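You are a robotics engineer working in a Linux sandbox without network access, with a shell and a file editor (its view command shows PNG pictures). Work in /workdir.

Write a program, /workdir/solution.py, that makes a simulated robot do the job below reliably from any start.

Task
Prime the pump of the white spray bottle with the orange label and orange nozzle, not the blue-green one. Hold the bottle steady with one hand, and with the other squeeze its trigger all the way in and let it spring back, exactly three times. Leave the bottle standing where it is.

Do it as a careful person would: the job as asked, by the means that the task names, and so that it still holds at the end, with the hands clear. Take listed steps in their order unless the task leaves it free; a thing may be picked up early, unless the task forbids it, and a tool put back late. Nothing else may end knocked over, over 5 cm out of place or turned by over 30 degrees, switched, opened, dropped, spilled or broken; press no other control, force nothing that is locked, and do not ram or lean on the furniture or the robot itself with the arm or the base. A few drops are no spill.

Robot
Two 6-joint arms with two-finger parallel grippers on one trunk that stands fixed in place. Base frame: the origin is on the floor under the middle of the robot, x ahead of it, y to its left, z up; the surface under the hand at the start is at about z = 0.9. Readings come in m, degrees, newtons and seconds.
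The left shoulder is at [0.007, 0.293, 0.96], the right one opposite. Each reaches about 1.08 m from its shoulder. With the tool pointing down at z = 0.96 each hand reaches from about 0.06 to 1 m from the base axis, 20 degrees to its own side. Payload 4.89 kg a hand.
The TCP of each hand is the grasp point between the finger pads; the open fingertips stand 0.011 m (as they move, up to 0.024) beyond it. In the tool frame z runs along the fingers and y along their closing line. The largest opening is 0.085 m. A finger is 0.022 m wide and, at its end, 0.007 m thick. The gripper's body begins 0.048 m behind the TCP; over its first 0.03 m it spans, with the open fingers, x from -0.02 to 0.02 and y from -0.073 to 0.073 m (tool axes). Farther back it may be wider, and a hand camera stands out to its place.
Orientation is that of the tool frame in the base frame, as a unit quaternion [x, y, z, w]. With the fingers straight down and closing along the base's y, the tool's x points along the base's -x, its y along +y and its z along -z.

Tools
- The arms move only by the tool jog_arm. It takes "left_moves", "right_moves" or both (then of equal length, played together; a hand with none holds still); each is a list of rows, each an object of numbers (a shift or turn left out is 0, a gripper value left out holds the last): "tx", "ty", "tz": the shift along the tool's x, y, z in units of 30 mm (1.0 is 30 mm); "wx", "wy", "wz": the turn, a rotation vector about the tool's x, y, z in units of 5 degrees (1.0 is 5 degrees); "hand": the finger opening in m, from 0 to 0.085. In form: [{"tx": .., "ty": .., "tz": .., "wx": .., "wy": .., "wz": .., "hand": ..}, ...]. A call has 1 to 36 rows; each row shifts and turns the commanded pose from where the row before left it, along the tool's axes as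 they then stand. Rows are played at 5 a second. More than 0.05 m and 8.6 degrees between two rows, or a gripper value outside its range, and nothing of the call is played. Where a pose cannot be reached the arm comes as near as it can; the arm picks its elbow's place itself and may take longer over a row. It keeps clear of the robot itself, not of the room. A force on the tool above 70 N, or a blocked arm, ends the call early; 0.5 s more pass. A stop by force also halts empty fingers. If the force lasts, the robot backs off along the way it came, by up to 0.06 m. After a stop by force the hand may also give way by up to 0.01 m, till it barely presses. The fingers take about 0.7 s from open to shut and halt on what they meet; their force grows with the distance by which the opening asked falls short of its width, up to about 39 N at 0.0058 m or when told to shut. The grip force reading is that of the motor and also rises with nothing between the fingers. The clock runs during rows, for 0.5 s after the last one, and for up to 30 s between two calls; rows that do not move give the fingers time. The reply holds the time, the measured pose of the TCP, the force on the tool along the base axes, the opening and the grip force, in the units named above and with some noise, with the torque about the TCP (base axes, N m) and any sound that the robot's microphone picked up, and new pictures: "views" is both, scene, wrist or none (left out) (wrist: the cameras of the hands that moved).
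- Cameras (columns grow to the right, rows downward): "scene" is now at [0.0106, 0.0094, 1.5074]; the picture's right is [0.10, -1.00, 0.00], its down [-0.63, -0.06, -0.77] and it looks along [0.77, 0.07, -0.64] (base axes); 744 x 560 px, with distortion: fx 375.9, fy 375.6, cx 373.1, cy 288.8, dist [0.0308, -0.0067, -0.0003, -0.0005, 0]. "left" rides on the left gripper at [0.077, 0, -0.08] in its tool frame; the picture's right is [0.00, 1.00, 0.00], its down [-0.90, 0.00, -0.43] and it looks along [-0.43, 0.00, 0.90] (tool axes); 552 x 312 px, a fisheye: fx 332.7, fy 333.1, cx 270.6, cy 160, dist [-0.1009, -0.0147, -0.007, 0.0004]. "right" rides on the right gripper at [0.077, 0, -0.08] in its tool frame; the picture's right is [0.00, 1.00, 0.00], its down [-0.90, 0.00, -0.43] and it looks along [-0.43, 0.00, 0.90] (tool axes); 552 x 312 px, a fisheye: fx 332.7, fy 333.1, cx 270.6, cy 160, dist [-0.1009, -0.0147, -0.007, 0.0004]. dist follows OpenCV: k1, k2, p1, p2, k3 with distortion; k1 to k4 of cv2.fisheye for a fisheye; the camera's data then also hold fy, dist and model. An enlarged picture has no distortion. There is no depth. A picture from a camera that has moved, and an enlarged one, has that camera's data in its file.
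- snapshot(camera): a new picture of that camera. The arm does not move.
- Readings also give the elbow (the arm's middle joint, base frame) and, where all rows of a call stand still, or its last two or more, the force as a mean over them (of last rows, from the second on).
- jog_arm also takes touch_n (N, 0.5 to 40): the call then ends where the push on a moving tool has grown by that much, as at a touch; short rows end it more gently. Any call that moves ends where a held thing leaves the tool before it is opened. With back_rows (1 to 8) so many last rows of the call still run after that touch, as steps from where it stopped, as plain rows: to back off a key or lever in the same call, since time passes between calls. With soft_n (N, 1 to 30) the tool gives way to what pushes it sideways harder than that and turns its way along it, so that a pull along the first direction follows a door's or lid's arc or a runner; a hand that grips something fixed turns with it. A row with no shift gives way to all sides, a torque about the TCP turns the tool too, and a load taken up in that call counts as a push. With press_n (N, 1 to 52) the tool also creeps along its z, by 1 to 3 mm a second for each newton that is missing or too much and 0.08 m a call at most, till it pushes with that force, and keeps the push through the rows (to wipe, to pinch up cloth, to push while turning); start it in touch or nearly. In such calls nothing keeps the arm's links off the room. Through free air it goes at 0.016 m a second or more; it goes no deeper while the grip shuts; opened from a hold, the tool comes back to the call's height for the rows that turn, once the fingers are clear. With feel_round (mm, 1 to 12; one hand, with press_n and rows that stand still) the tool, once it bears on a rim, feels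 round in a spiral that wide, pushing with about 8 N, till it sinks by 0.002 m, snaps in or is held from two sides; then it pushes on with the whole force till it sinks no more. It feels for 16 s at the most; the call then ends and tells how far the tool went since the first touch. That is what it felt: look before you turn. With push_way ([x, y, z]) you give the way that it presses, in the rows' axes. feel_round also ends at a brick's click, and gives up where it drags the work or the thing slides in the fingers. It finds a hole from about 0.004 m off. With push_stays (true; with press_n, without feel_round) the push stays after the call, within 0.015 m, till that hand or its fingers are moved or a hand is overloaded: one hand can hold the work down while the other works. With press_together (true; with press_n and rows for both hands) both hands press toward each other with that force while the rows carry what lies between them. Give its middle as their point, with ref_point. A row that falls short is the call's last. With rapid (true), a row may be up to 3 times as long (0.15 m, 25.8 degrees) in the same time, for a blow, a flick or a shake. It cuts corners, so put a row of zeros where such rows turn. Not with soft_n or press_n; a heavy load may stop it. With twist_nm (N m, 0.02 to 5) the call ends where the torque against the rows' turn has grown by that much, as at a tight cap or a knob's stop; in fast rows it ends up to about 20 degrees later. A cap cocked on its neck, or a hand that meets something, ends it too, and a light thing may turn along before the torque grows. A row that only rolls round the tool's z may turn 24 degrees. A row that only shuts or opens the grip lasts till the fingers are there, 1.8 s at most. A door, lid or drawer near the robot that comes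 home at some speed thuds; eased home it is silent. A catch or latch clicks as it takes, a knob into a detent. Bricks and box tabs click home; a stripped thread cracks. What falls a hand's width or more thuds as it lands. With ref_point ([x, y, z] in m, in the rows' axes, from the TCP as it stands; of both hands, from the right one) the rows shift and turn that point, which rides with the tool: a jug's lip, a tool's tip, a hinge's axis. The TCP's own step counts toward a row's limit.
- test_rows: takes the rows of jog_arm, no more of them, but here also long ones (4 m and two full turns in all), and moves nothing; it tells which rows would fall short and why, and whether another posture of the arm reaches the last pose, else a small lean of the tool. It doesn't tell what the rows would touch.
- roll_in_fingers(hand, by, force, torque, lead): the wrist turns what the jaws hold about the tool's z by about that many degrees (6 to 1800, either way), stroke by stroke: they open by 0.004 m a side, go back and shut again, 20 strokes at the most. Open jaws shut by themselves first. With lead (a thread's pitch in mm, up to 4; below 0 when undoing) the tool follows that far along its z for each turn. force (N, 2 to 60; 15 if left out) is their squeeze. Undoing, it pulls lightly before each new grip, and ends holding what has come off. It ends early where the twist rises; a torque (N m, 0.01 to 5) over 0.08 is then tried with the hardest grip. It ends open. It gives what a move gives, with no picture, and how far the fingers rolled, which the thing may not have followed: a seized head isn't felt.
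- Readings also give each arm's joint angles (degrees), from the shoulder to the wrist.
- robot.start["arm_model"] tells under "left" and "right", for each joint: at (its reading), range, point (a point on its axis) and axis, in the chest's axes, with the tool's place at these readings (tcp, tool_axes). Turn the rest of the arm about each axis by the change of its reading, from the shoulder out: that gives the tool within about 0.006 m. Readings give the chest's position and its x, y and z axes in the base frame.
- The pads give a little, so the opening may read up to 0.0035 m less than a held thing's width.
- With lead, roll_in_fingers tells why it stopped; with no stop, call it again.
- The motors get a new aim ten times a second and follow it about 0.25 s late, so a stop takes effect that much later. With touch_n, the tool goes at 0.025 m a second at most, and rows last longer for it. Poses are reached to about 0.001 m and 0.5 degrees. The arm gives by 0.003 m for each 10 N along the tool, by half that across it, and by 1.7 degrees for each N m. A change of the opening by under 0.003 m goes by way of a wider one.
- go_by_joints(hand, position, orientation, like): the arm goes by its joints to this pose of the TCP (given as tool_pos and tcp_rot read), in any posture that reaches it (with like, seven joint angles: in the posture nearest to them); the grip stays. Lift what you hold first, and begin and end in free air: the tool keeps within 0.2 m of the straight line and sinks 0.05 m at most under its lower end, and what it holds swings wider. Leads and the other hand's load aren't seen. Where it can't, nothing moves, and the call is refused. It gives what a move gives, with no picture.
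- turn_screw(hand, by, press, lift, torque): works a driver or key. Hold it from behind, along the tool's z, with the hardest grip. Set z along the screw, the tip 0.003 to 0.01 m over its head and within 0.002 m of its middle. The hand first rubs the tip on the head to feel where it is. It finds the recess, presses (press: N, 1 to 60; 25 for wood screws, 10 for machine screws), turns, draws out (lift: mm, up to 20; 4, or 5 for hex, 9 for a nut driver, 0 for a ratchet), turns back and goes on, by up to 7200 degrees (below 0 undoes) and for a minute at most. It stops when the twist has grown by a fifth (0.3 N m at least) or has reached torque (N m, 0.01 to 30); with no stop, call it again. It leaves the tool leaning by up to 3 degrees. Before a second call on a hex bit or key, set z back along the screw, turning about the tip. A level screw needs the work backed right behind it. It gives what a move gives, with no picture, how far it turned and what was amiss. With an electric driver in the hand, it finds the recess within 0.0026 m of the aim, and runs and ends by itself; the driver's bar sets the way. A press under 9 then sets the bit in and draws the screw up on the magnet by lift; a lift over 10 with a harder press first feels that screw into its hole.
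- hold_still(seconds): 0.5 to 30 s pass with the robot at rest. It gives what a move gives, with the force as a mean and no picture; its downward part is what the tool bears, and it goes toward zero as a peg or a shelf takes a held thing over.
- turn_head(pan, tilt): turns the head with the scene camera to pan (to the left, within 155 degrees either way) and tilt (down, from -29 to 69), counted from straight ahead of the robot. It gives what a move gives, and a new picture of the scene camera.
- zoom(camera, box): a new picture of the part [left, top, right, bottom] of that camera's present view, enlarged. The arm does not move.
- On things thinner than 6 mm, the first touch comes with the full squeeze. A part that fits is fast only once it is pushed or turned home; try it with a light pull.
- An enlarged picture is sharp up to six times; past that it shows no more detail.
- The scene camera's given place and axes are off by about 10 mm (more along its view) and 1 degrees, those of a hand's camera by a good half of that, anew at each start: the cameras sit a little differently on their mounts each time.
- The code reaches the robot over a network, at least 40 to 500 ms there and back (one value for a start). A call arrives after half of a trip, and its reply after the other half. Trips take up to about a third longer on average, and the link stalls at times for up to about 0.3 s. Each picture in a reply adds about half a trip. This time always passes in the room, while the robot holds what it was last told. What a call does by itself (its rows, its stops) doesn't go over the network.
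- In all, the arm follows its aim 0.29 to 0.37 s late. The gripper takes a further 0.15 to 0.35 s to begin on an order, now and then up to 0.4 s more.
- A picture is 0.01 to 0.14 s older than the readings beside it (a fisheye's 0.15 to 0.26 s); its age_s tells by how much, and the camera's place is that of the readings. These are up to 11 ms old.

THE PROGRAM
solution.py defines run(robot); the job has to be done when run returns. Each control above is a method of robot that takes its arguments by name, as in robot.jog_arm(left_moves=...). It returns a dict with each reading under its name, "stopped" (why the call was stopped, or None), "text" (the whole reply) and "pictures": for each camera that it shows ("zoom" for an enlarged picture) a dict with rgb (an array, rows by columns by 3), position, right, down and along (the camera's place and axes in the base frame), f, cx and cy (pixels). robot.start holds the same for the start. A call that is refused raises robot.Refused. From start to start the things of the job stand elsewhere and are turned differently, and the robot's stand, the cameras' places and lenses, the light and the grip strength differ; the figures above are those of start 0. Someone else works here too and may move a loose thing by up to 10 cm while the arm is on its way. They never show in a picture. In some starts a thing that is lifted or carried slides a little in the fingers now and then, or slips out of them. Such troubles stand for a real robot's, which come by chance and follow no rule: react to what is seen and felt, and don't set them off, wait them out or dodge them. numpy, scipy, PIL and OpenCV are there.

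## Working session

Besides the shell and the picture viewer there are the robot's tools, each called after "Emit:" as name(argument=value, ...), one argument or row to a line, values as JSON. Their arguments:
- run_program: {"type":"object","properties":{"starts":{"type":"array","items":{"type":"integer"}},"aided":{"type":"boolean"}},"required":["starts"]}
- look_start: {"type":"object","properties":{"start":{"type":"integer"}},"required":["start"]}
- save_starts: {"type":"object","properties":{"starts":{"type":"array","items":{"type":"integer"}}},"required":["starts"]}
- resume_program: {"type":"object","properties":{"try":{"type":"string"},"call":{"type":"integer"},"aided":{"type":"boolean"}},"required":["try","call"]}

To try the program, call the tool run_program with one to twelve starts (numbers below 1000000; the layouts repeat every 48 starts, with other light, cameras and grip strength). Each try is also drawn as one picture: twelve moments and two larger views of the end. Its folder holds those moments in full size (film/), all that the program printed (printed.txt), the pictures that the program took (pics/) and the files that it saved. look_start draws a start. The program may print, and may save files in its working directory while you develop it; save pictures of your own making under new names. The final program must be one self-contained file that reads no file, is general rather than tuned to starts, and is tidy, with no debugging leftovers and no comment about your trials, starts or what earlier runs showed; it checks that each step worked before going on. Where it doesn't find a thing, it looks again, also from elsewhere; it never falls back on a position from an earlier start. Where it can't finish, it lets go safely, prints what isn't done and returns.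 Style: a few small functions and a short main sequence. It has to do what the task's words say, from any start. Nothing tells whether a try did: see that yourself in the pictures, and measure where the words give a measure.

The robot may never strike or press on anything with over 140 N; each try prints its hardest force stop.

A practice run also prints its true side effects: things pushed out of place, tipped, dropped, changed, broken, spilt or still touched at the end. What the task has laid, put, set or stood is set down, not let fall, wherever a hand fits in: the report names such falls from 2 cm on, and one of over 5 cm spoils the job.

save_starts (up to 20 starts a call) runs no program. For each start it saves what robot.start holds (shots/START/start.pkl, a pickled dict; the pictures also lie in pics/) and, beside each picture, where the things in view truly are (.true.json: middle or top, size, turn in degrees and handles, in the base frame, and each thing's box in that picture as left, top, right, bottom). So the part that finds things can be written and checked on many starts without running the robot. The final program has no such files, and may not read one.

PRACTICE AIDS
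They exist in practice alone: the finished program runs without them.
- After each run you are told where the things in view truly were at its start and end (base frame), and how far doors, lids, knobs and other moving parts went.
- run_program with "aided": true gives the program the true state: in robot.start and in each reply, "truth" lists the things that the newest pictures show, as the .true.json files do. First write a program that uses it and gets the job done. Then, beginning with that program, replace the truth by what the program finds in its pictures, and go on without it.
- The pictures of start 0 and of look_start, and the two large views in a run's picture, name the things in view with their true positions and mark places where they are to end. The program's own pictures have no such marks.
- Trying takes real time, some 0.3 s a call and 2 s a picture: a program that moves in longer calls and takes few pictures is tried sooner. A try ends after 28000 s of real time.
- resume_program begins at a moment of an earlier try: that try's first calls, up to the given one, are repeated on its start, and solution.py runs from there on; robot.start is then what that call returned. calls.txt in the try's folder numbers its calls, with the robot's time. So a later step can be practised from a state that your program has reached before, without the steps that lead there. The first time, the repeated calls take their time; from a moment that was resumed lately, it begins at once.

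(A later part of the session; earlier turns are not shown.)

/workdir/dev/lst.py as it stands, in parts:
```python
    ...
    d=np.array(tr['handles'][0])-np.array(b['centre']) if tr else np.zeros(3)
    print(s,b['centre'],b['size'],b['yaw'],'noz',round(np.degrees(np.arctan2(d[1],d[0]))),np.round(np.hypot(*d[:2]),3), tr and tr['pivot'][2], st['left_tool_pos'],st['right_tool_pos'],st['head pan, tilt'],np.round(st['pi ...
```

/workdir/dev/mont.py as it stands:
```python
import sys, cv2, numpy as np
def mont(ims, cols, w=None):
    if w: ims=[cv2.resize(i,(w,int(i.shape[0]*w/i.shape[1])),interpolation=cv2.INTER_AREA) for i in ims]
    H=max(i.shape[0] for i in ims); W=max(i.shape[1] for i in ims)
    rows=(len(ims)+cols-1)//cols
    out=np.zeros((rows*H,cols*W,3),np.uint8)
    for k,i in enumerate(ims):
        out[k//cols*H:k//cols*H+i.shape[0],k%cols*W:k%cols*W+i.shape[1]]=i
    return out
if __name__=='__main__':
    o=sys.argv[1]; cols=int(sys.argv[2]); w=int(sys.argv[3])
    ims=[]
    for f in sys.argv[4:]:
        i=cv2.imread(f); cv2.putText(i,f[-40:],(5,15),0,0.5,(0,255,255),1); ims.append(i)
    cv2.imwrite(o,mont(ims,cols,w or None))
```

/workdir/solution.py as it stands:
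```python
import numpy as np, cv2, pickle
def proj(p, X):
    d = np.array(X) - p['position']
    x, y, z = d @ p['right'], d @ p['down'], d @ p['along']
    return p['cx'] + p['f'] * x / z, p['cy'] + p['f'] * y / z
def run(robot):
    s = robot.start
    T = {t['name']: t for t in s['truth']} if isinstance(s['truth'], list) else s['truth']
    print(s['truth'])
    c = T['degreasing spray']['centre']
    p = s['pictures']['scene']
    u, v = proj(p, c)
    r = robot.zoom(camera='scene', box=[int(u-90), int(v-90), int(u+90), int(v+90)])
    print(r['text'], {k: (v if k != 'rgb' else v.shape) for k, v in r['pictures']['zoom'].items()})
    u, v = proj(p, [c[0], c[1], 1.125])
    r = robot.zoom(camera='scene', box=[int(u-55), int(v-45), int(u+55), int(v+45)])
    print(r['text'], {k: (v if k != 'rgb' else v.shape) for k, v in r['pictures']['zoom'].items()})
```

View /workdir/runs/003_start4/pics/001_zoom.png

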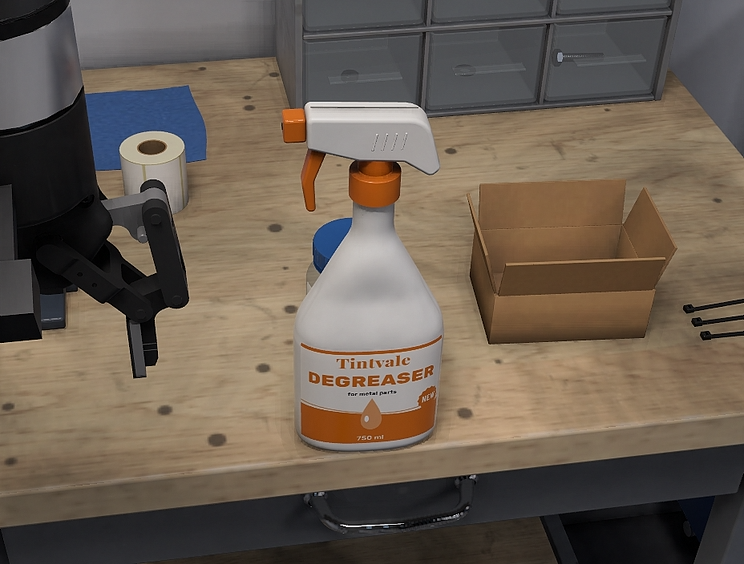

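View /workdir/runs/003_start4/pics/002_zoom.png

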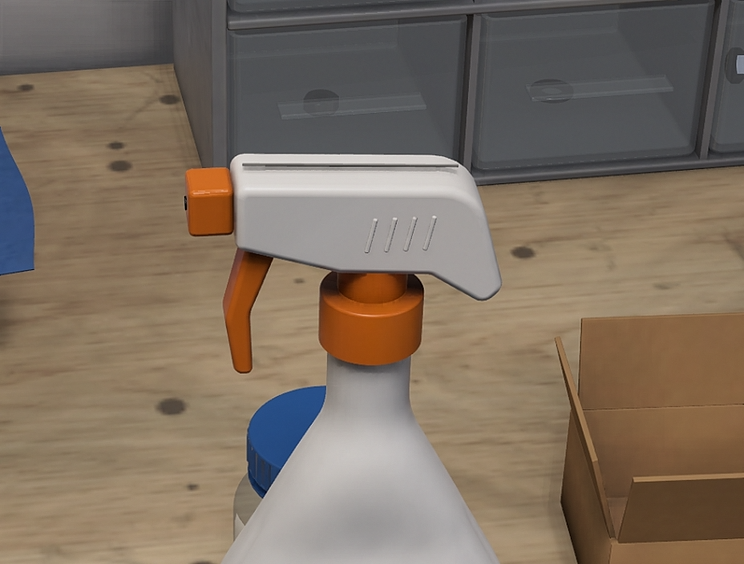

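View /workdir/runs/003_start4/film.png

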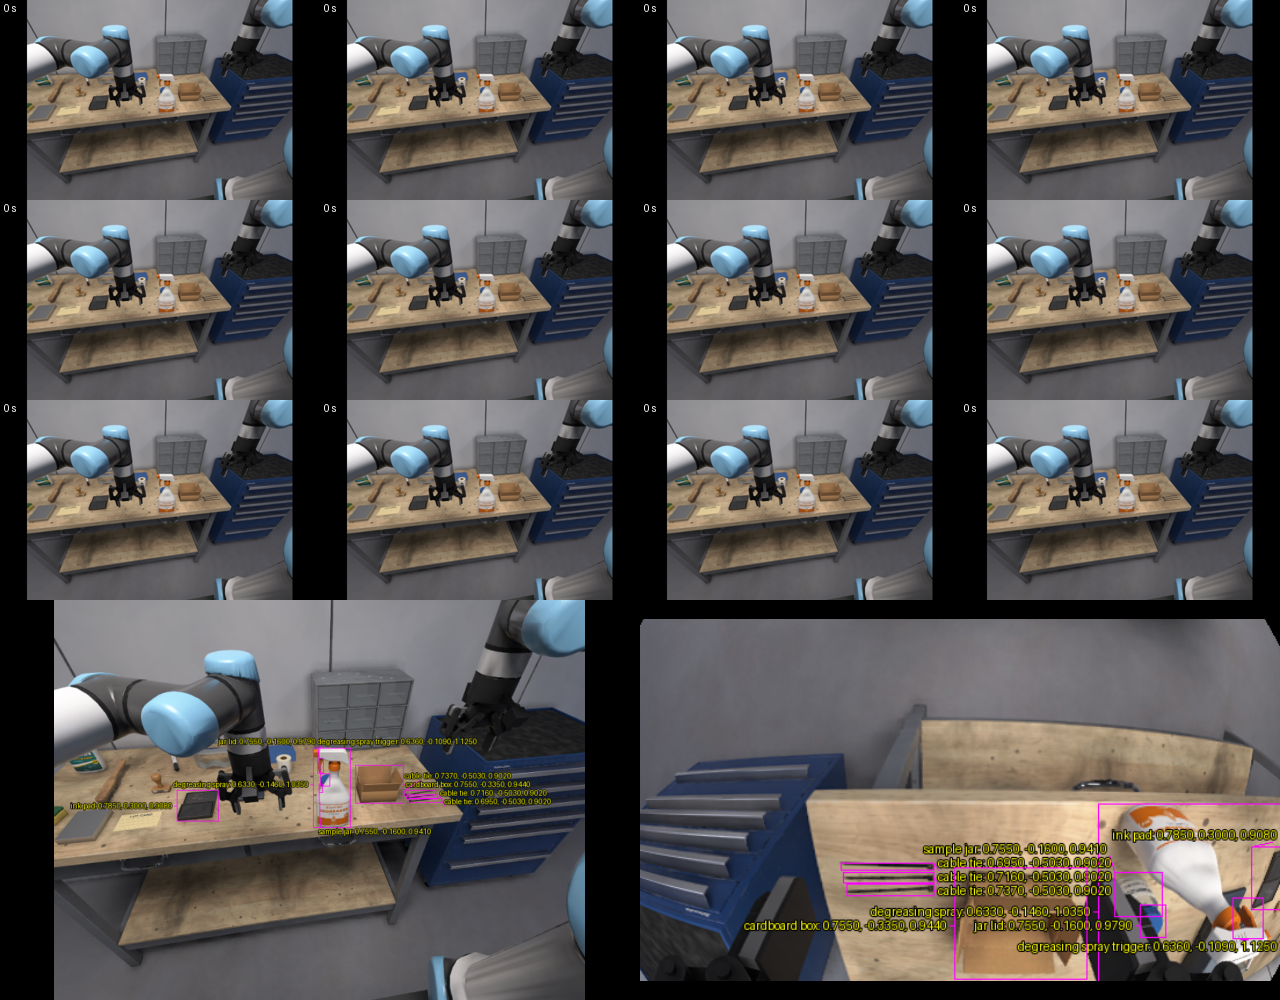

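```bash
cd /workdir; cat > dev/rect.py <<'E'
import json,cv2,numpy as np,sys
def load(f):
    p={k:(np.array(v) if isinstance(v,list) else v) for k,v in json.load(open(f+'.json')).items()}
    p['rgb']=cv2.imread(f+'.png')[:,:,::-1].copy(); return p
def proj(p,X):
    d=np.asarray(X,float)-p['position']
    x,y,z=d@p['right'],d@p['down'],d@p['along']
    a,b=x/z,y/z
    if p.get('model')=='fisheye':
        r=np.hypot(x,y)+1e-12; t=np.arctan2(r,z); k=p['dist']
        td=t*(1+k[0]*t**2+k[1]*t**4+k[2]*t**6+k[3]*t**8); a,b=x/r*td,y/r*td
    elif p.get('model')=='radial':
        k=p['dist']; r2=a*a+b*b; s=1+k[0]*r2+k[1]*r2**2+k[4]*r2**3
        a,b=a*s+2*k[2]*a*b+k[3]*(r2+2*a*a), b*s+k[2]*(r2+2*b*b)+2*k[3]*a*b
    return np.stack([p['cx']+p['f']*a,p['cy']+p.get('fy',p['f'])*b],-1)
def rect(p,o,e1,e2,r1,r2,s=5000):
    a=np.arange(r1[0],r1[1],1/s); b=np.arange(r2[1],r2[0],-1/s)
    A,B=np.meshgrid(a,b); X=np.array(o)+A[...,None]*np.array(e1)+B[...,None]*np.array(e2)
    uv=proj(p,X).astype(np.float32)
    im=cv2.remap(p['rgb'][:,:,::-1],uv[...,0],uv[...,1],cv2.INTER_CUBIC)
    ov=im.copy()
    for v in np.arange(np.ceil(r1[0]*100),r1[1]*100):
        x=int((v/100-r1[0])*s); cv2.line(ov,(x,0),(x,im.shape[0]),(0,255,0),1); cv2.putText(im,str(int(v*10)),(x,12),0,0.4,(0,255,255),1);cv2.putText(ov,str(int(v*10)),(x,12),0,0.4,(0,255,255),1)
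    for v in np.arange(np.ceil(r2[0]*100),r2[1]*100):
        y=int((r2[1]-v/100)*s); cv2.line(ov,(0,y),(im.shape[1],y),(0,255,0),1); cv2.putText(im,str(int(v*10)),(0,y),0,0.4,(0,255,255),1);cv2.putText(ov,str(int(v*10)),(0,y),0,0.4,(0,255,255),1)
    return cv2.addWeighted(im,0.7,ov,0.3,0)
if __name__=='__main__':
    a=np.radians(86); n=np.array([np.cos(a),np.sin(a),0])
    i1=rect(load('runs/003_start4/pics/001_zoom'),[0.633,-0.146,0.9],n,[0,0,1],(-.08,.08),(-0.03,.3),3000)
    i2=rect(load('runs/003_start4/pics/002_zoom'),[0.633,-0.146,0.9],n,[0,0,1],(-.07,.07),(0.165,.3),7000)
    from mont import mont
    cv2.imwrite('dev/r.png',np.hstack([i1[:945],i2[:945]]))
E
python3 dev/rect.py
```

```text
(no output)
```

View /workdir/dev/r.png

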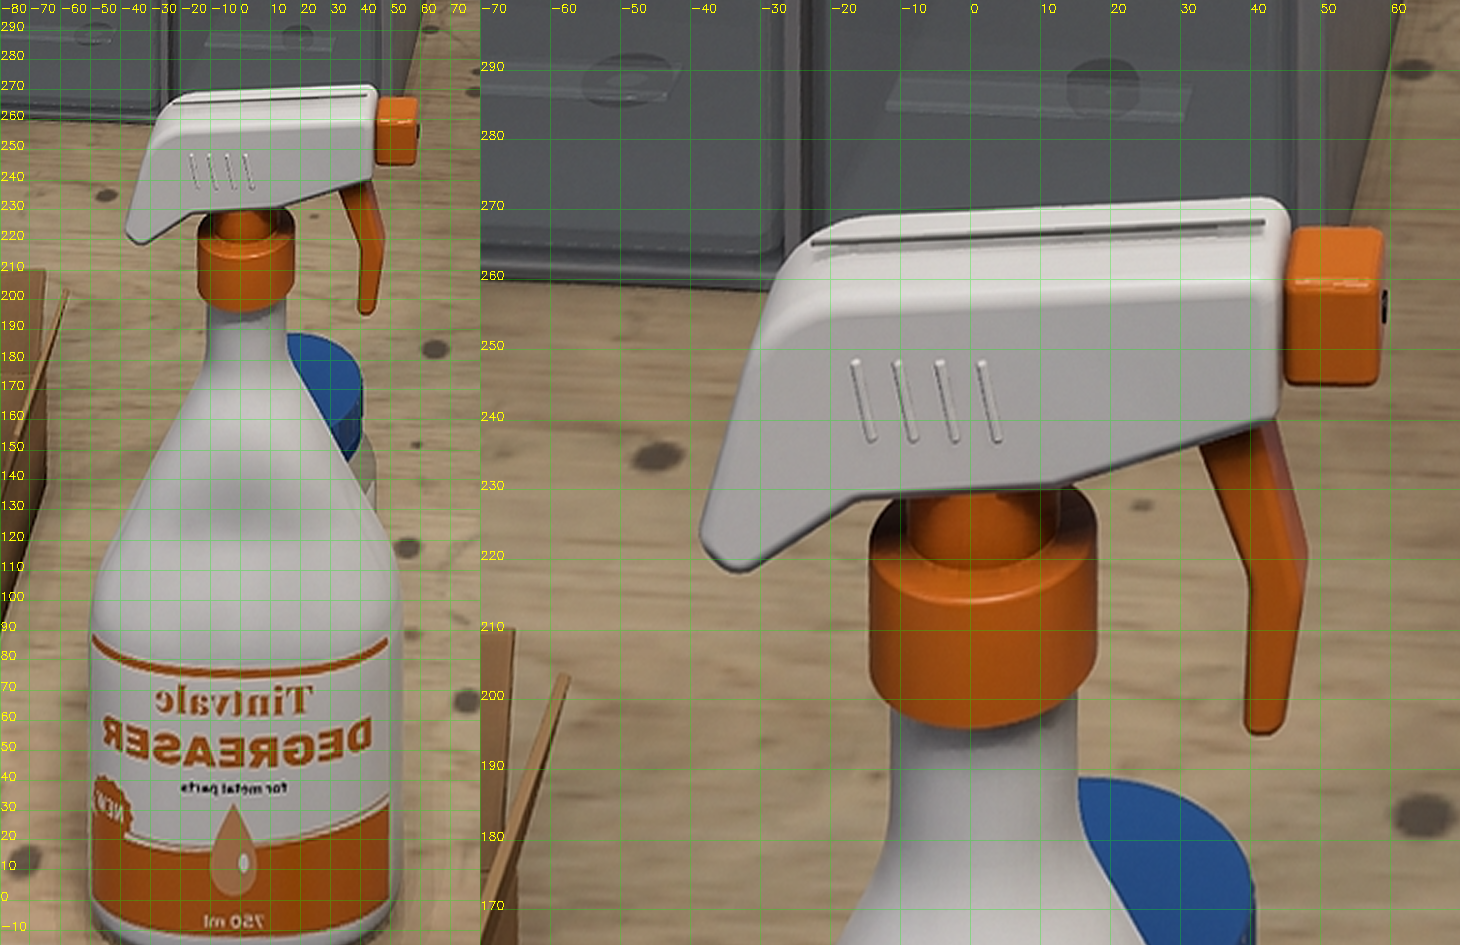

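```bash
cd /workdir; cat > dev/lst2.py <<'E'
import json,pickle,numpy as np,glob
seen={}
for s in range(36):
    T={}
    for c in ['scene','left','right']:
        for t in json.load(open(f'shots/{s}/pics/000_{c}.true.json'))['things']: T.setdefault(t['name'],t)
    j=np.array(T['sample jar']['centre']); b=np.array(T['degreasing spray']['centre'])
    print(s,'jar',j,T['sample jar']['yaw'],'bottle-jar',np.round(b-j,3)[:2])
    for n,t in T.items():
        if n not in seen: seen[n]=(np.round(np.array(t['centre'])-[j[0],j[1],0],3),{k:v for k,v in t.items() if k not in('box','name')})
for n,v in seen.items(): print(n,v)
E
python3 dev/lst2.py
```

```text
0 jar [ 0.705 -0.21   0.941] -90.0 bottle-jar [-0.023  0.157]
1 jar [ 0.805 -0.16   0.941] -90.0 bottle-jar [0.153 0.037]
2 jar [ 0.755 -0.16   0.941] -90.0 bottle-jar [0.115 0.025]
3 jar [ 0.705 -0.16   0.941] -90.0 bottle-jar [ 0.11  -0.006]
4 jar [ 0.755 -0.16   0.941] -90.0 bottle-jar [-0.122  0.014]
5 jar [ 0.755 -0.21   0.941] -90.0 bottle-jar [-0.026  0.149]
6 jar [ 0.805 -0.16   0.941] -90.0 bottle-jar [0.046 0.137]
7 jar [ 0.805 -0.16   0.941] -90.0 bottle-jar [0.176 0.026]
8 jar [ 0.755 -0.11   0.941] -90.0 bottle-jar [-0.054  0.143]
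9 jar [ 0.755 -0.16   0.941] -90.0 bottle-jar [-0.105  0.156]
10 jar [ 0.805 -0.16   0.941] -90.0 bottle-jar [0.084 0.115]
11 jar [ 0.755 -0.21   0.941] -90.0 bottle-jar [-0.034  0.135]
12 jar [ 0.705 -0.16   0.941] -90.0 bottle-jar [-0.099  0.063]
13 jar [ 0.805 -0.21   0.941] -90.0 bottle-jar [-0.095  0.311]
14 jar [ 0.805 -0.16   0.941] -90.0 bottle-jar [0.024 0.142]
15 jar [ 0.705 -0.21   0.941] -90.0 bottle-jar [0.143 0.014]
16 jar [ 0.705 -0.21   0.941] -90.0 bottle-jar [ 0.13  -0.001]
17 jar [ 0.755 -0.16   0.941] -90.0 bottle-jar [-0.002  0.109]
18 jar [ 0.755 -0.16   0.941] -90.0 bottle-jar [-0.005  0.143]
19 jar [ 0.755 -0.16   0.941] -90.0 bottle-jar [-0.093  0.274]
20 jar [ 0.755 -0.11   0.941] -90.0 bottle-jar [0.24  0.012]
21 jar [ 0.755 -0.16   0.941] -90.0 bottle-jar [-0.084  0.145]
22 jar [ 0.755 -0.16   0.941] -90.0 bottle-jar [0.039 0.114]
23 jar [ 0.755 -0.16   0.941] -90.0 bottle-jar [0.1   0.123]
24 jar [ 0.805 -0.16   0.941] -90.0 bottle-jar [-0.082  0.165]
25 jar [ 0.805 -0.21   0.941] -90.0 bottle-jar [-0.073  0.136]
26 jar [ 0.755 -0.16   0.941] -90.0 bottle-jar [0.191 0.052]
27 jar [ 0.755 -0.16   0.941] -90.0 bottle-jar [-0.098  0.11 ]
28 jar [ 0.755 -0.16   0.941] -90.0 bottle-jar [0.189 0.048]
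29 jar [ 0.755 -0.16   0.941] -90.0 bottle-jar [-0.015  0.12 ]
30 jar [ 0.705 -0.16   0.941] -90.0 bottle-jar [0.178 0.019]
31 jar [ 0.755 -0.11   0.941] -90.0 bottle-jar [0.003 0.128]
32 jar [ 0.705 -0.21   0.941] -90.0 bottle-jar [0.079 0.141]
33 jar [ 0.805 -0.16   0.941] -90.0 bottle-jar [-0.079  0.175]
34 jar [ 0.755 -0.16   0.941] -90.0 bottle-jar [0.016 0.121]
35 jar [ 0.755 -0.11   0.941] -90.0 bottle-jar [-0.102  0.148]
degreasing spray (array([-0.023,  0.157,  1.035]), {'centre': [0.682, -0.053, 1.035], 'size': [0.111, 0.058, 0.27], 'yaw': 179.0, 'tilt': 0, 'foot_top_z': [0.9, 1.17]})
degreasing spray trigger (array([0.014, 0.156, 1.125]), {'centre': [0.719, -0.054, 1.125], 'handles': [[0.726, -0.054, 1.12]], 'moves': 'turns', 'axis': [0.02, 1.0, 0.0], 'pivot': [0.715, -0.054, 1.148], 'now': -0.0, 'shut_open': [0.0, 20.0]})
jar lid (array([0.   , 0.   , 0.979]), {'centre': [0.705, -0.21, 0.979], 'size': [0.065, 0.064, 0.015], 'yaw': -90.0, 'tilt': 0, 'foot_top_z': [0.971, 0.986]})
sample jar (array([0.   , 0.   , 0.941]), {'centre': [0.705, -0.21, 0.941], 'size': [0.076, 0.076, 0.083], 'yaw': -90.0, 'tilt': 0, 'foot_top_z': [0.9, 0.983]})
cardboard box (array([ 0.   , -0.175,  0.944]), {'centre': [0.705, -0.385, 0.944], 'size': [0.151, 0.116, 0.088], 'yaw': -95.0, 'tilt': 0, 'foot_top_z': [0.9, 0.988]})
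cable tie (array([-0.06 , -0.343,  0.902]), {'centre': [0.645, -0.553, 0.902], 'size': [0.124, 0.007, 0.005], 'yaw': -90.0, 'tilt': 0, 'foot_top_z': [0.9, 0.905]})
ink pad (array([0.03 , 0.46 , 0.908]), {'centre': [0.735, 0.25, 0.908], 'size': [0.11, 0.144, 0.016], 'yaw': -90.0, 'tilt': 0, 'foot_top_z': [0.9, 0.916]})
print button (array([0.105, 0.25 , 0.976]), {'centre': [0.81, 0.04, 0.976], 'handles': [[0.81, 0.04, 0.98]], 'moves': 'slides', 'axis': [0.0, 0.0, -1.0], 'now': -0.0, 'shut_open': [0.0, 0.002]})
right workbench drawer (array([ 0.048, -0.019,  0.778]), {'centre': [0.753, -0.229, 0.778], 'handles': [[0.571, -0.229, 0.798]], 'moves': 'slides', 'axis': [-1.0, 0.0, 0.0], 'now': 0.0, 'shut_open': [0.0, 0.415]})
label printer (array([0.128, 0.28 , 0.937]), {'centre': [0.883, 0.12, 0.937], 'size': [0.11, 0.21, 0.075], 'yaw': -90.0, 'tilt': 0, 'foot_top_z': [0.9, 0.975]})
printer lid (array([0.128, 0.28 , 0.98 ]), {'centre': [0.833, 0.12, 0.98], 'handles': [[0.787, 0.12, 0.992]], 'moves': 'turns', 'axis': [0.0, 1.0, 0.0], 'pivot': [0.89, 0.12, 0.978], 'now': -0.0, 'shut_open': [0.0, 105.0]})
lot card (array([-0.02,  0.64,  0.9 ]), {'centre': [0.735, 0.43, 0.9], 'size': [0.127, 0.076, 0.0], 'yaw': -88.0, 'tilt': 0, 'foot_top_z': [0.9, 0.9]})
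label roll (array([0.13 , 0.28 , 0.937]), {'centre': [0.935, 0.12, 0.937], 'size': [0.06, 0.057, 0.058], 'yaw': 180.0, 'tilt': 0, 'foot_top_z': [0.908, 0.966]})
steel base plate (array([-0.03 ,  0.785,  0.91 ]), {'centre': [0.775, 0.575, 0.91], 'size': [0.13, 0.1, 0.02], 'yaw': -180.0, 'tilt': 0, 'foot_top_z': [0.9, 0.92]})
rubber stamp (array([0.14 , 0.61 , 0.939]), {'centre': [0.945, 0.4, 0.939], 'size': [0.062, 0.032, 0.078], 'yaw': -90.0, 'tilt': 0, 'foot_top_z': [0.9, 0.978], 'handles': [[0.945, 0.4, 0.961]]})
```

```bash
cd /workdir; cat > dev/top.py <<'E'
import sys; sys.path.insert(0,'dev')
from rect import *
from mont import mont
ims=[]
for s,j in [(4,(0.755,-0.16)),(20,(0.755,-0.11))]:
    p=load(f'shots/{s}/pics/000_scene')
    ims.append(rect(p,[j[0],j[1],0.9],[0,-1,0],[1,0,0],(-.8,.5),(-0.3,.7),700)[:700,:900])
import rect as R
def rect2(p,j):
    s=700;a=np.arange(-.8,.5,1/s);b=np.arange(.7,-.3,-1/s);A,B=np.meshgrid(a,b)
    X=np.stack([j[0]+B,j[1]-A,0*A+.9],-1);uv=proj(p,X).astype(np.float32)
    im=cv2.remap(p['rgb'][:,:,::-1],uv[...,0],uv[...,1],cv2.INTER_CUBIC)
    for v in np.arange(-.8,.5,.1): x=int((v+.8)*s);cv2.line(im,(x,0),(x,999),(0,255,0),1);cv2.putText(im,'%.1f'%-v,(x,12),0,.4,(0,255,255))
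    for v in np.arange(-.3,.7,.1): y=int((.7-v)*s);cv2.line(im,(0,y),(999,y),(0,255,0),1);cv2.putText(im,'%.1f'%v,(0,y),0,.4,(0,255,255))
    return im
cv2.imwrite('dev/r.png',mont([rect2(load(f'shots/{s}/pics/000_scene'),j) for s,j in [(4,(0.755,-0.16)),(20,(0.755,-0.11))]],2))
p=load('shots/4/pics/000_scene')
for z in [1.1,1.15,1.2,1.25]: print(z,proj(p,[0.755+0.33,-0.16-0.02,z]))
E
python3 dev/top.py
```

```text
1.1 [376.0862137  153.70231243]
1.15 [376.17426136 135.85834284]
1.2 [376.26750642 116.83432786]
1.25 [376.36642838  96.50394709]
```

View /workdir/dev/r.png

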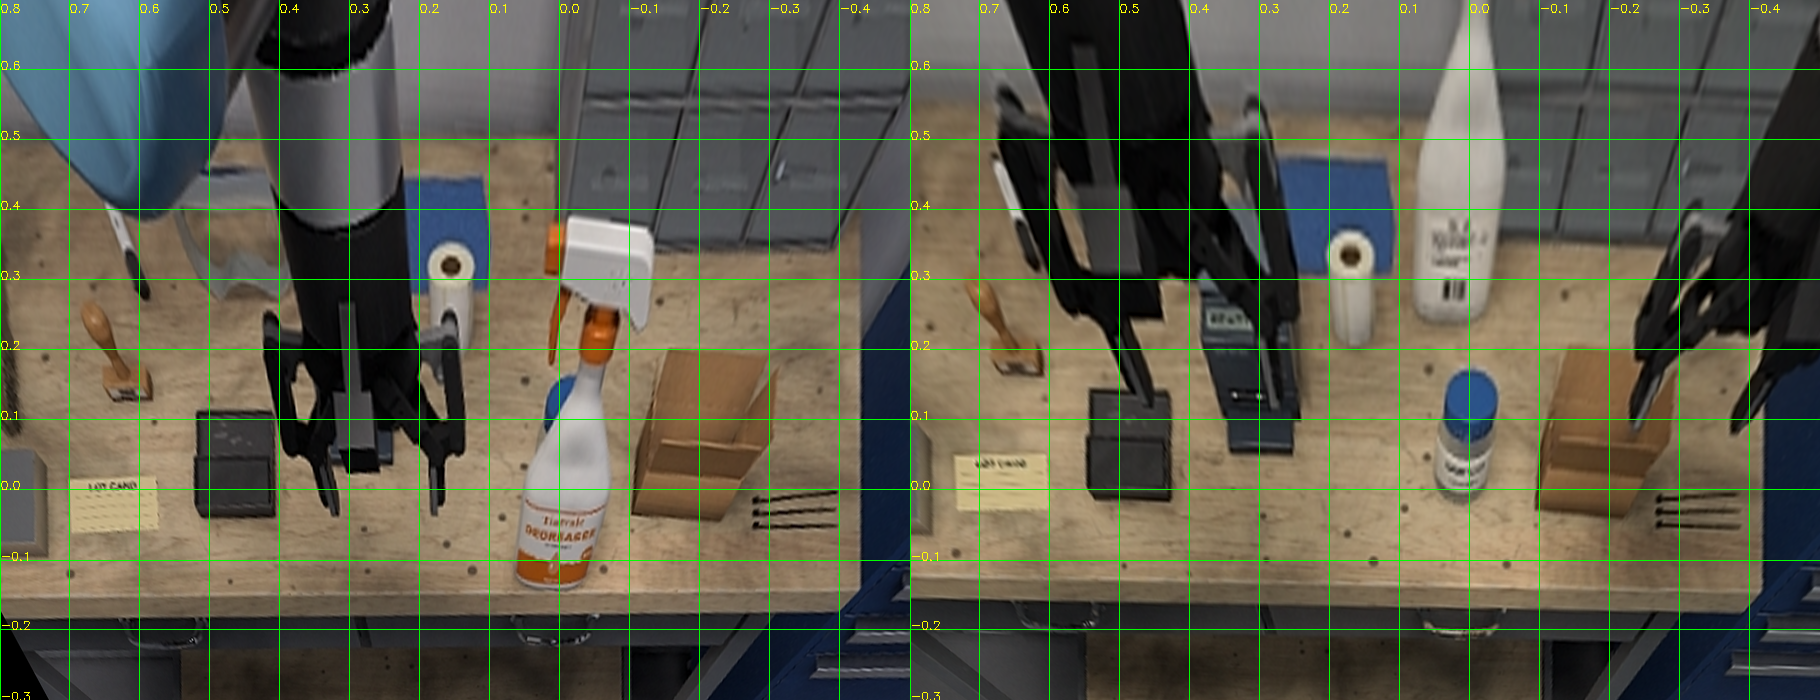

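```bash
cd /workdir; cat > dev/kin.py <<'E'
import numpy as np
from scipy.spatial.transform import Rotation as Rot
J=[0,1,3,4,5,6]
class Arm:
    def __init__(s,start,hand):
        m=start['arm_model'][hand]; C=np.array(start['chest axes']); o=np.array(start['chest position'])
        s.at=np.radians(m['at'])[J]; s.range=np.radians(m['range'])[J]
        s.point=np.array(m['point'])[J]@C+o; s.axis=np.array(m['axis'])[J]@C
        s.axis/=np.linalg.norm(s.axis,axis=1)[:,None]
        s.tcp=np.array(m['tcp'])@C+o; s.R=(np.array(m['tool_axes'])@C).T
    def fk(s,q):
        q=np.atleast_2d(q); n=len(q); R=np.tile(np.eye(3),(n,1,1)); t=np.zeros((n,3)); P=[];A=[]
        for i in range(6):
            P.append(R@s.point[i]+t); A.append(R@s.axis[i])
            r=Rot.from_rotvec((q[:,i]-s.at[i])[:,None]*s.axis[i]).as_matrix()
            R=R@r; t=P[-1]-R@s.point[i]
        return R@s.tcp+t,R@s.R,np.stack(P,1),np.stack(A,1)
    def ik(s,p,R,q,it=60):
        p=np.atleast_2d(p); q=np.array(np.broadcast_to(q,(len(p),6)))
        for _ in range(it):
            p0,R0,P,A=s.fk(q)
            e=np.concatenate([p-p0,0.3*Rot.from_matrix(R@R0.transpose(0,2,1)).as_rotvec()],1)
            Jm=np.concatenate([np.cross(A,p0[:,None]-P),0.3*A],2)
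            dq=np.linalg.solve(Jm@Jm.transpose(0,2,1)+1e-4*np.eye(6),Jm@e[...,None])[...,0]
            q=np.clip(q+dq/np.maximum(1,np.abs(dq).max(1,keepdims=True)/0.3),*s.range.T)
        return q,np.linalg.norm(e,axis=1)
def frame(az,pitch,up):
    az,pitch=np.radians(az),np.radians(pitch)
    z=np.array([np.cos(az)*np.cos(pitch),np.sin(az)*np.cos(pitch),-np.sin(pitch)])
    y=np.array([np.sin(az),-np.cos(az),0])*up
    return np.stack([np.cross(y,z),y,z],1)
E
cat > dev/t1.py <<'E'
import sys; sys.path.insert(0,'dev')
from kin import *; import pickle
np.set_printoptions(precision=3,suppress=True,linewidth=150)
s0=pickle.load(open('shots/0/start.pkl','rb'))
for h in ['left','right']:
    a=Arm(s0,h)
    for k in [1,5,13,27]:
        s=pickle.load(open(f'shots/{k}/start.pkl','rb'))
        p,R,P,A=a.fk(np.radians(s[h+'_joint angles'])[J]); print(h,k,p[0]-s[h+'_tool_pos'])
    print(a.fk(a.at)[2])
    sg=1 if h=='left' else -1
    for up,seed in [(1,[20,20,60,260,-130,0]),(-1,[20,20,80,130,130,0])]:
      for az in [0,20,45,70,90]:
        R=frame(-sg*az,10,up)
        q,e=a.ik([0.8,-0.05,1.03],R[None],np.radians(seed)); print(up,az,np.degrees(q),e, R[:,0])
E
python3 dev/t1.py
```

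```text
left 1 [ 0. -0. -0.]
left 5 [ 0.    -0.    -0.001]
left 13 [ 0.001 -0.001 -0.   ]
left 27 [0. 0. 0.]
[[[0.06  0.42  0.96 ]
  [0.007 0.293 0.96 ]
  [0.06  0.412 1.385]
  [0.42  0.261 1.427]
  [0.37  0.144 1.427]
  [0.463 0.106 1.327]]]
1 0 [[  31.896   42.534   40.052  273.    -121.416    6.239]] [0.447] [0.174 0.    0.985]
1 20 [[ 24.984  32.193  51.883 273.    -94.946   0.879]] [0.493] [ 0.163 -0.059  0.985]
1 45 [[ 15.804  34.953  50.265 273.    -61.302  -5.591]] [0.47] [ 0.123 -0.123  0.985]
1 70 [[  9.446  55.146  27.85  273.    -30.924 -17.354]] [0.356] [ 0.059 -0.163  0.985]
1 90 [[  7.308  95.275   2.    273.    -12.904 -46.885]] [0.33] [ 0.    -0.174  0.985]
-1 0 [[ 31.875  53.591  73.784 205.641 121.353   6.17 ]] [0.] [-0.174 -0.    -0.985]
-1 20 [[ 24.979  49.455  82.591 212.006  94.92    0.874]] [0.] [-0.163  0.059 -0.985]
-1 45 [[ 15.816  49.192  83.055 210.83   61.319  -5.529]] [0.] [-0.123  0.123 -0.985]
-1 70 [[  9.467  53.536  73.209 197.039  30.989 -17.06 ]] [0.] [-0.059  0.163 -0.985]
-1 90 [[  7.4    53.969  66.184 156.391  12.426 -53.102]] [0.] [-0.     0.174 -0.985]
right 1 [-0. -0.  0.]
right 5 [ 0.    -0.    -0.001]
right 13 [ 0.001 -0.001  0.001]
right 27 [ 0.  0. -0.]
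[[[ 0.06  -0.42   0.96 ]
  [ 0.061 -0.282  0.96 ]
  [ 0.097 -0.414  1.383]
  [ 0.487 -0.418  1.418]
  [ 0.489 -0.291  1.418]
  [ 0.589 -0.292  1.318]]]
1 0 [[  24.061   30.578   55.405  273.    -113.67     4.462]] [0.485] [0.174 0.    0.985]
1 20 [[ 16.153  23.943  62.423 273.    -86.192  -0.68 ]] [0.509] [0.163 0.059 0.985]
1 45 [[  6.663  30.907  57.436 273.    -52.301  -7.9  ]] [0.468] [0.123 0.123 0.985]
1 70 [[  1.05   53.373  34.666 273.    -23.12  -24.703]] [0.337] [0.059 0.163 0.985]
1 90 [[ -0.553  99.032   2.    239.935  -9.059 -95.54 ]] [0.258] [0.    0.174 0.985]
-1 0 [[ 24.04   47.048  87.644 213.766 113.627   4.424]] [0.] [-0.174 -0.    -0.985]
-1 20 [[ 16.147  44.148  93.858 217.984  86.18   -0.675]] [0.] [-0.163 -0.059 -0.985]
-1 45 [[  6.679  45.024  91.8   214.153  52.338  -7.822]] [0.] [-0.123 -0.123 -0.985]
-1 70 [[  1.077  48.966  81.94  194.761  23.208 -24.283]] [0.] [-0.059 -0.163 -0.985]
-1 90 [[ -0.15   44.295  74.753 118.048  10.002 -91.015]] [0.] [-0.    -0.174 -0.985]
```

```bash
cd /workdir; cat > dev/lib.py <<'E'
import cv2, pickle
np.set_printoptions(precision=4,suppress=True,linewidth=160)
def proj(p,X):
    d=np.asarray(X,float)-p['position']
    x,y,z=d@p['right'],d@p['down'],d@p['along']
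    a,b=x/z,y/z
    if p.get('model')=='fisheye':
        r=np.hypot(x,y)+1e-12; t=np.arctan2(r,z); k=p['dist']
        td=t*(1+k[0]*t**2+k[1]*t**4+k[2]*t**6+k[3]*t**8); a,b=x/r*td,y/r*td
    elif p.get('model')=='radial':
        k=p['dist']; r2=a*a+b*b; s=1+k[0]*r2+k[1]*r2**2+k[4]*r2**3
        a,b=a*s,b*s
    return np.stack([p['cx']+p['f']*a,p['cy']+p.get('fy',p['f'])*b],-1)
class Bot:
    def __init__(s,robot):
        s.r=robot; s.s=dict(robot.start); s.cams=dict(robot.start.get('pictures',{}))
    def call(s,name,**k):
        r=getattr(s.r,name)(**k); s.s.update(r); s.cams.update(r.get('pictures',{}))
        if r.get('stopped'): print(name,'STOPPED',r['stopped'])
        return r
    def pose(s,h): return np.array(s.s[h+'_tool_pos']),Rot.from_quat(s.s[h+'_tcp_rot']).as_matrix()
    def q(s,h): return np.radians(s.s[h+'_joint angles'])[J]
    def joints(s,h,p,R,q):
        return s.call('go_by_joints',hand=h,position=[float(v) for v in p],orientation=Rot.from_matrix(R).as_quat().tolist(),like=np.insert(np.degrees(q),2,0).tolist())
    def rows(s,h,p,R,step=0.03,gap=None):
        p0,R0=s.pose(h); w=Rot.from_matrix(R0.T@R).as_rotvec()
        n=int(max(1,np.ceil(np.linalg.norm(p-p0)/step),np.ceil(np.degrees(np.linalg.norm(w))/7)))
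        out=[]
        for i in range(n):
            t=(R0@Rot.from_rotvec(w*i/n).as_matrix()).T@(p-p0)/n/0.03
            row=dict(zip(['tx','ty','tz','wx','wy','wz'],map(float,[*t,*np.degrees(w)/n/5])))
            if gap is not None: row['hand']=gap
            out.append(row)
        return out
    def line(s,h,p,R,step=0.03,gap=None,**k):
        rows=s.rows(h,np.array(p),R,step,gap)
        for i in range(0,len(rows),36): r=s.call('jog_arm',**{h+'_moves':rows[i:i+36]},**k)
        return r
    def zoom(s,cam,X,half):
        if cam not in s.cams or True: s.call('snapshot',camera=cam)
        p=s.cams[cam]; u,v=proj(p,X); H,W=p['rgb'].shape[:2]
        return s.call('zoom',camera=cam,box=[int(max(0,u-half)),int(max(0,v-half*H/W)),int(min(W,u+half)),int(min(H,v+half*H/W))])['pictures']['zoom']
    def show(s,tag=''):
        for h in ['left','right']:
            print(tag,'t=%.1f'%s.s['time_s'],h,s.s[h+'_tool_pos'],'F',s.s[h+'_wrist_force'],'T',s.s[h+'_torque'],'gap',s.s[h+'_finger_gap'],'grip',s.s[h+'_grasp_force'],s.s[h+'_joint angles'])
def truth(s):
    T={t['name']:t for t in s['truth']}
    b=T['degreasing spray']; az=b['yaw']+180
    n=np.array([np.cos(np.radians(az)),np.sin(np.radians(az)),0])
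    return np.array([*b['centre'][:2],0.9])-0.003*n,az,n,T
E
cat > dev/e1.py <<'E'
def run(robot):
    b=Bot(robot); arms={h:Arm(robot.start,h) for h in ['left','right']}
    seedU=np.radians([20,30,80,30,-100,0])
    pl=np.array([0.55,0.05,1.35]); Rl=frame(-45,0,1)
    pr=pl-0.06*Rl[:,2]+0.02*Rl[:,0]; Rr=frame(45,-20,1); pr=pr-0.22*frame(45,0,1)[:,2]+np.array([0,0,-0.04])
    for h,p,R in [('right',pr,Rr),('left',pl,Rl)]:
        q,e=arms[h].ik(p,R[None],seedU); print(np.degrees(q),e)
        r=b.joints(h,p,R,q[0]); print(r['text'])
    b.zoom('scene',pl-0.06*Rl[:,2],130)
    b.zoom('right',pl-0.06*Rl[:,2],150)
    b.call('snapshot',camera='left')
    R2=Rl@Rot.from_rotvec([0,0,np.pi/2]).as_matrix()
    b.line('left',pl,R2)
    b.zoom('scene',pl-0.06*Rl[:,2],130)
    b.zoom('right',pl-0.06*Rl[:,2],150)
    b.line('left',pl,R2,gap=0.05); b.call('hold_still',seconds=1)
    b.zoom('right',pl-0.06*Rl[:,2],150)
    b.call('snapshot',camera='left')
    b.show()
E
cat dev/kin.py dev/lib.py dev/e1.py > solution.py
```

```text
(no output)
```

Emit:
run_program(
  starts=[20],
  aided=true,
)

```text
start 20: the program ran to its end; ended at 21 s after 17 calls; force stops 0; side effects: none; picture: runs/004_start20/film.png
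truly, at the start (base frame, m): degreasing spray middle [0.995, -0.098, 1.035], turned 92.0 degrees; degreasing spray trigger middle [0.996, -0.135, 1.125], turned to -0.0 degrees (shut 0.0, open 20.0); cardboard box middle [0.755, -0.285, 0.944], turned -95.0 degrees; jar lid middle [0.755, -0.11, 0.979], turned -90.0 degrees; cable tie middle [0.695, -0.453, 0.902], turned -90.0 degrees; cable tie middle [0.716, -0.453, 0.902], turned -87.0 degrees; sample jar middle [0.755, -0.11, 0.941], turned -90.0 degrees; cable tie middle [0.737, -0.453, 0.902], turned -84.0 degrees
truly, at the end (base frame, m): degreasing spray middle [0.995, -0.098, 1.035], turned 92.0 degrees; degreasing spray trigger middle [0.996, -0.135, 1.125], turned to -0.0 degrees (shut 0.0, open 20.0)
truly, parts that move: degreasing spray trigger turns from 0 (shut) to 20 (open) degrees: -0 at the start, -0 to -0 on the way, -0 at the end
[[ 21.5308 -33.43   119.7415  17.9585 -67.9975   8.4586]] [0.]
time_s: 4.1
left_tool_pos: [0.458, 0.1227, 1.2095]
left_tcp_rot: [0.001, 1.0, 0.0, 0.0]
left_wrist_force: [0.5, -0.3, -0.4]
left_torque: [0.01, 0.03, 0.02]
left_finger_gap: 0.0854
left_grasp_force: 0.1
left_joint angles: [21.1, -1.1, 0.0, 81.3, 80.3, 90.0, 21.0]
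left_elbow: [0.0497, 0.4172, 1.3854]
right_tool_pos: [0.3514, -0.0632, 1.3297]
right_tcp_rot: [0.53, 0.219, 0.757, -0.312]
right_wrist_force: [0.3, 0.7, 0.2]
right_torque: [0.05, 0.0, -0.01]
right_finger_gap: 0.0853
right_grasp_force: 0.1
right_joint angles: [21.7, -33.4, 0.0, 119.7, 17.9, -68.3, 8.3]
right_elbow: [-0.1605, -0.5017, 1.3158]
chest position: [0.0001, 0.0002, 0.9602]
chest axes: [[1.0, 0.0, 0.0], [0.0, 1.0, 0.0], [0.0, 0.0, 1.0]]
head pan, tilt: [-3.2, 28.3]
[[ 11.0837  -4.7698  85.0205  -9.743  -56.1137  -0.0006]] [0.]
time_s: 8.1
left_tool_pos: [0.5502, 0.0496, 1.3499]
left_tcp_rot: [0.652, -0.273, 0.653, 0.272]
left_wrist_force: [-1.0, -0.4, -0.2]
left_torque: [-0.04, -0.01, -0.01]
left_finger_gap: 0.0854
left_grasp_force: 0.1
left_joint angles: [11.0, -4.7, 0.0, 85.0, -9.7, -55.8, -0.1]
left_elbow: [0.0276, 0.4182, 1.3818]
right_tool_pos: [0.3516, -0.0632, 1.3299]
right_tcp_rot: [0.531, 0.219, 0.757, -0.312]
right_wrist_force: [-0.2, 0.5, 1.1]
right_torque: [0.01, 0.0, 0.0]
right_finger_gap: 0.0853
right_grasp_force: 0.0
right_joint angles: [21.8, -33.4, 0.0, 119.6, 17.7, -68.3, 8.2]
right_elbow: [-0.1605, -0.5017, 1.3158]
chest position: [0.0001, 0.0002, 0.9602]
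chest axes: [[1.0, 0.0, 0.0], [0.0, 1.0, 0.0], [0.0, 0.0, 1.0]]
head pan, tilt: [-3.2, 28.3]
 t=19.8 left [0.5503, 0.0502, 1.3508] F [-0.1, -0.7, 0.4] T [0.0, -0.03, -0.02] gap 0.0506 grip 0.1 [11.1, -4.8, 0.0, 84.9, -9.9, -56.2, -89.9]
 t=19.8 right [0.3516, -0.0632, 1.3298] F [0.0, 0.4, -1.1] T [-0.02, -0.02, 0.02] gap 0.0853 grip 0.1 [21.8, -33.4, 0.0, 119.6, 17.7, -68.3, 8.2]
```

```bash
cd /workdir; ls runs/004_start20/pics/*.png; python3 dev/mont.py dev/m1.png 3 0 runs/004_start20/pics/*zoom.png $(ls runs/004_start20/pics/*_left.png | tail -2); cat runs/004_start20/calls.txt
```

```text
runs/004_start20/pics/000_left.png
runs/004_start20/pics/000_right.png
runs/004_start20/pics/000_scene.png
runs/004_start20/pics/004_scene.png
runs/004_start20/pics/005_zoom.png
runs/004_start20/pics/006_right.png
runs/004_start20/pics/007_zoom.png
runs/004_start20/pics/008_left.png
runs/004_start20/pics/011_scene.png
runs/004_start20/pics/012_zoom.png
runs/004_start20/pics/013_right.png
runs/004_start20/pics/014_zoom.png
runs/004_start20/pics/018_right.png
runs/004_start20/pics/019_zoom.png
runs/004_start20/pics/020_left.png
1 4.1 s go_by_joints
2 8.1 s go_by_joints
3 8.5 s snapshot
4 9.0 s zoom
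5 9.5 s snapshot
6 9.9 s zoom
7 10.5 s snapshot
8 14.2 s jog_arm
9 14.5 s snapshot
10 15.0 s zoom
11 15.4 s snapshot
12 16.0 s zoom
13 17.9 s jog_arm
14 19.8 s hold_still
15 20.1 s snapshot
16 20.6 s zoom
17 21.1 s snapshot
```

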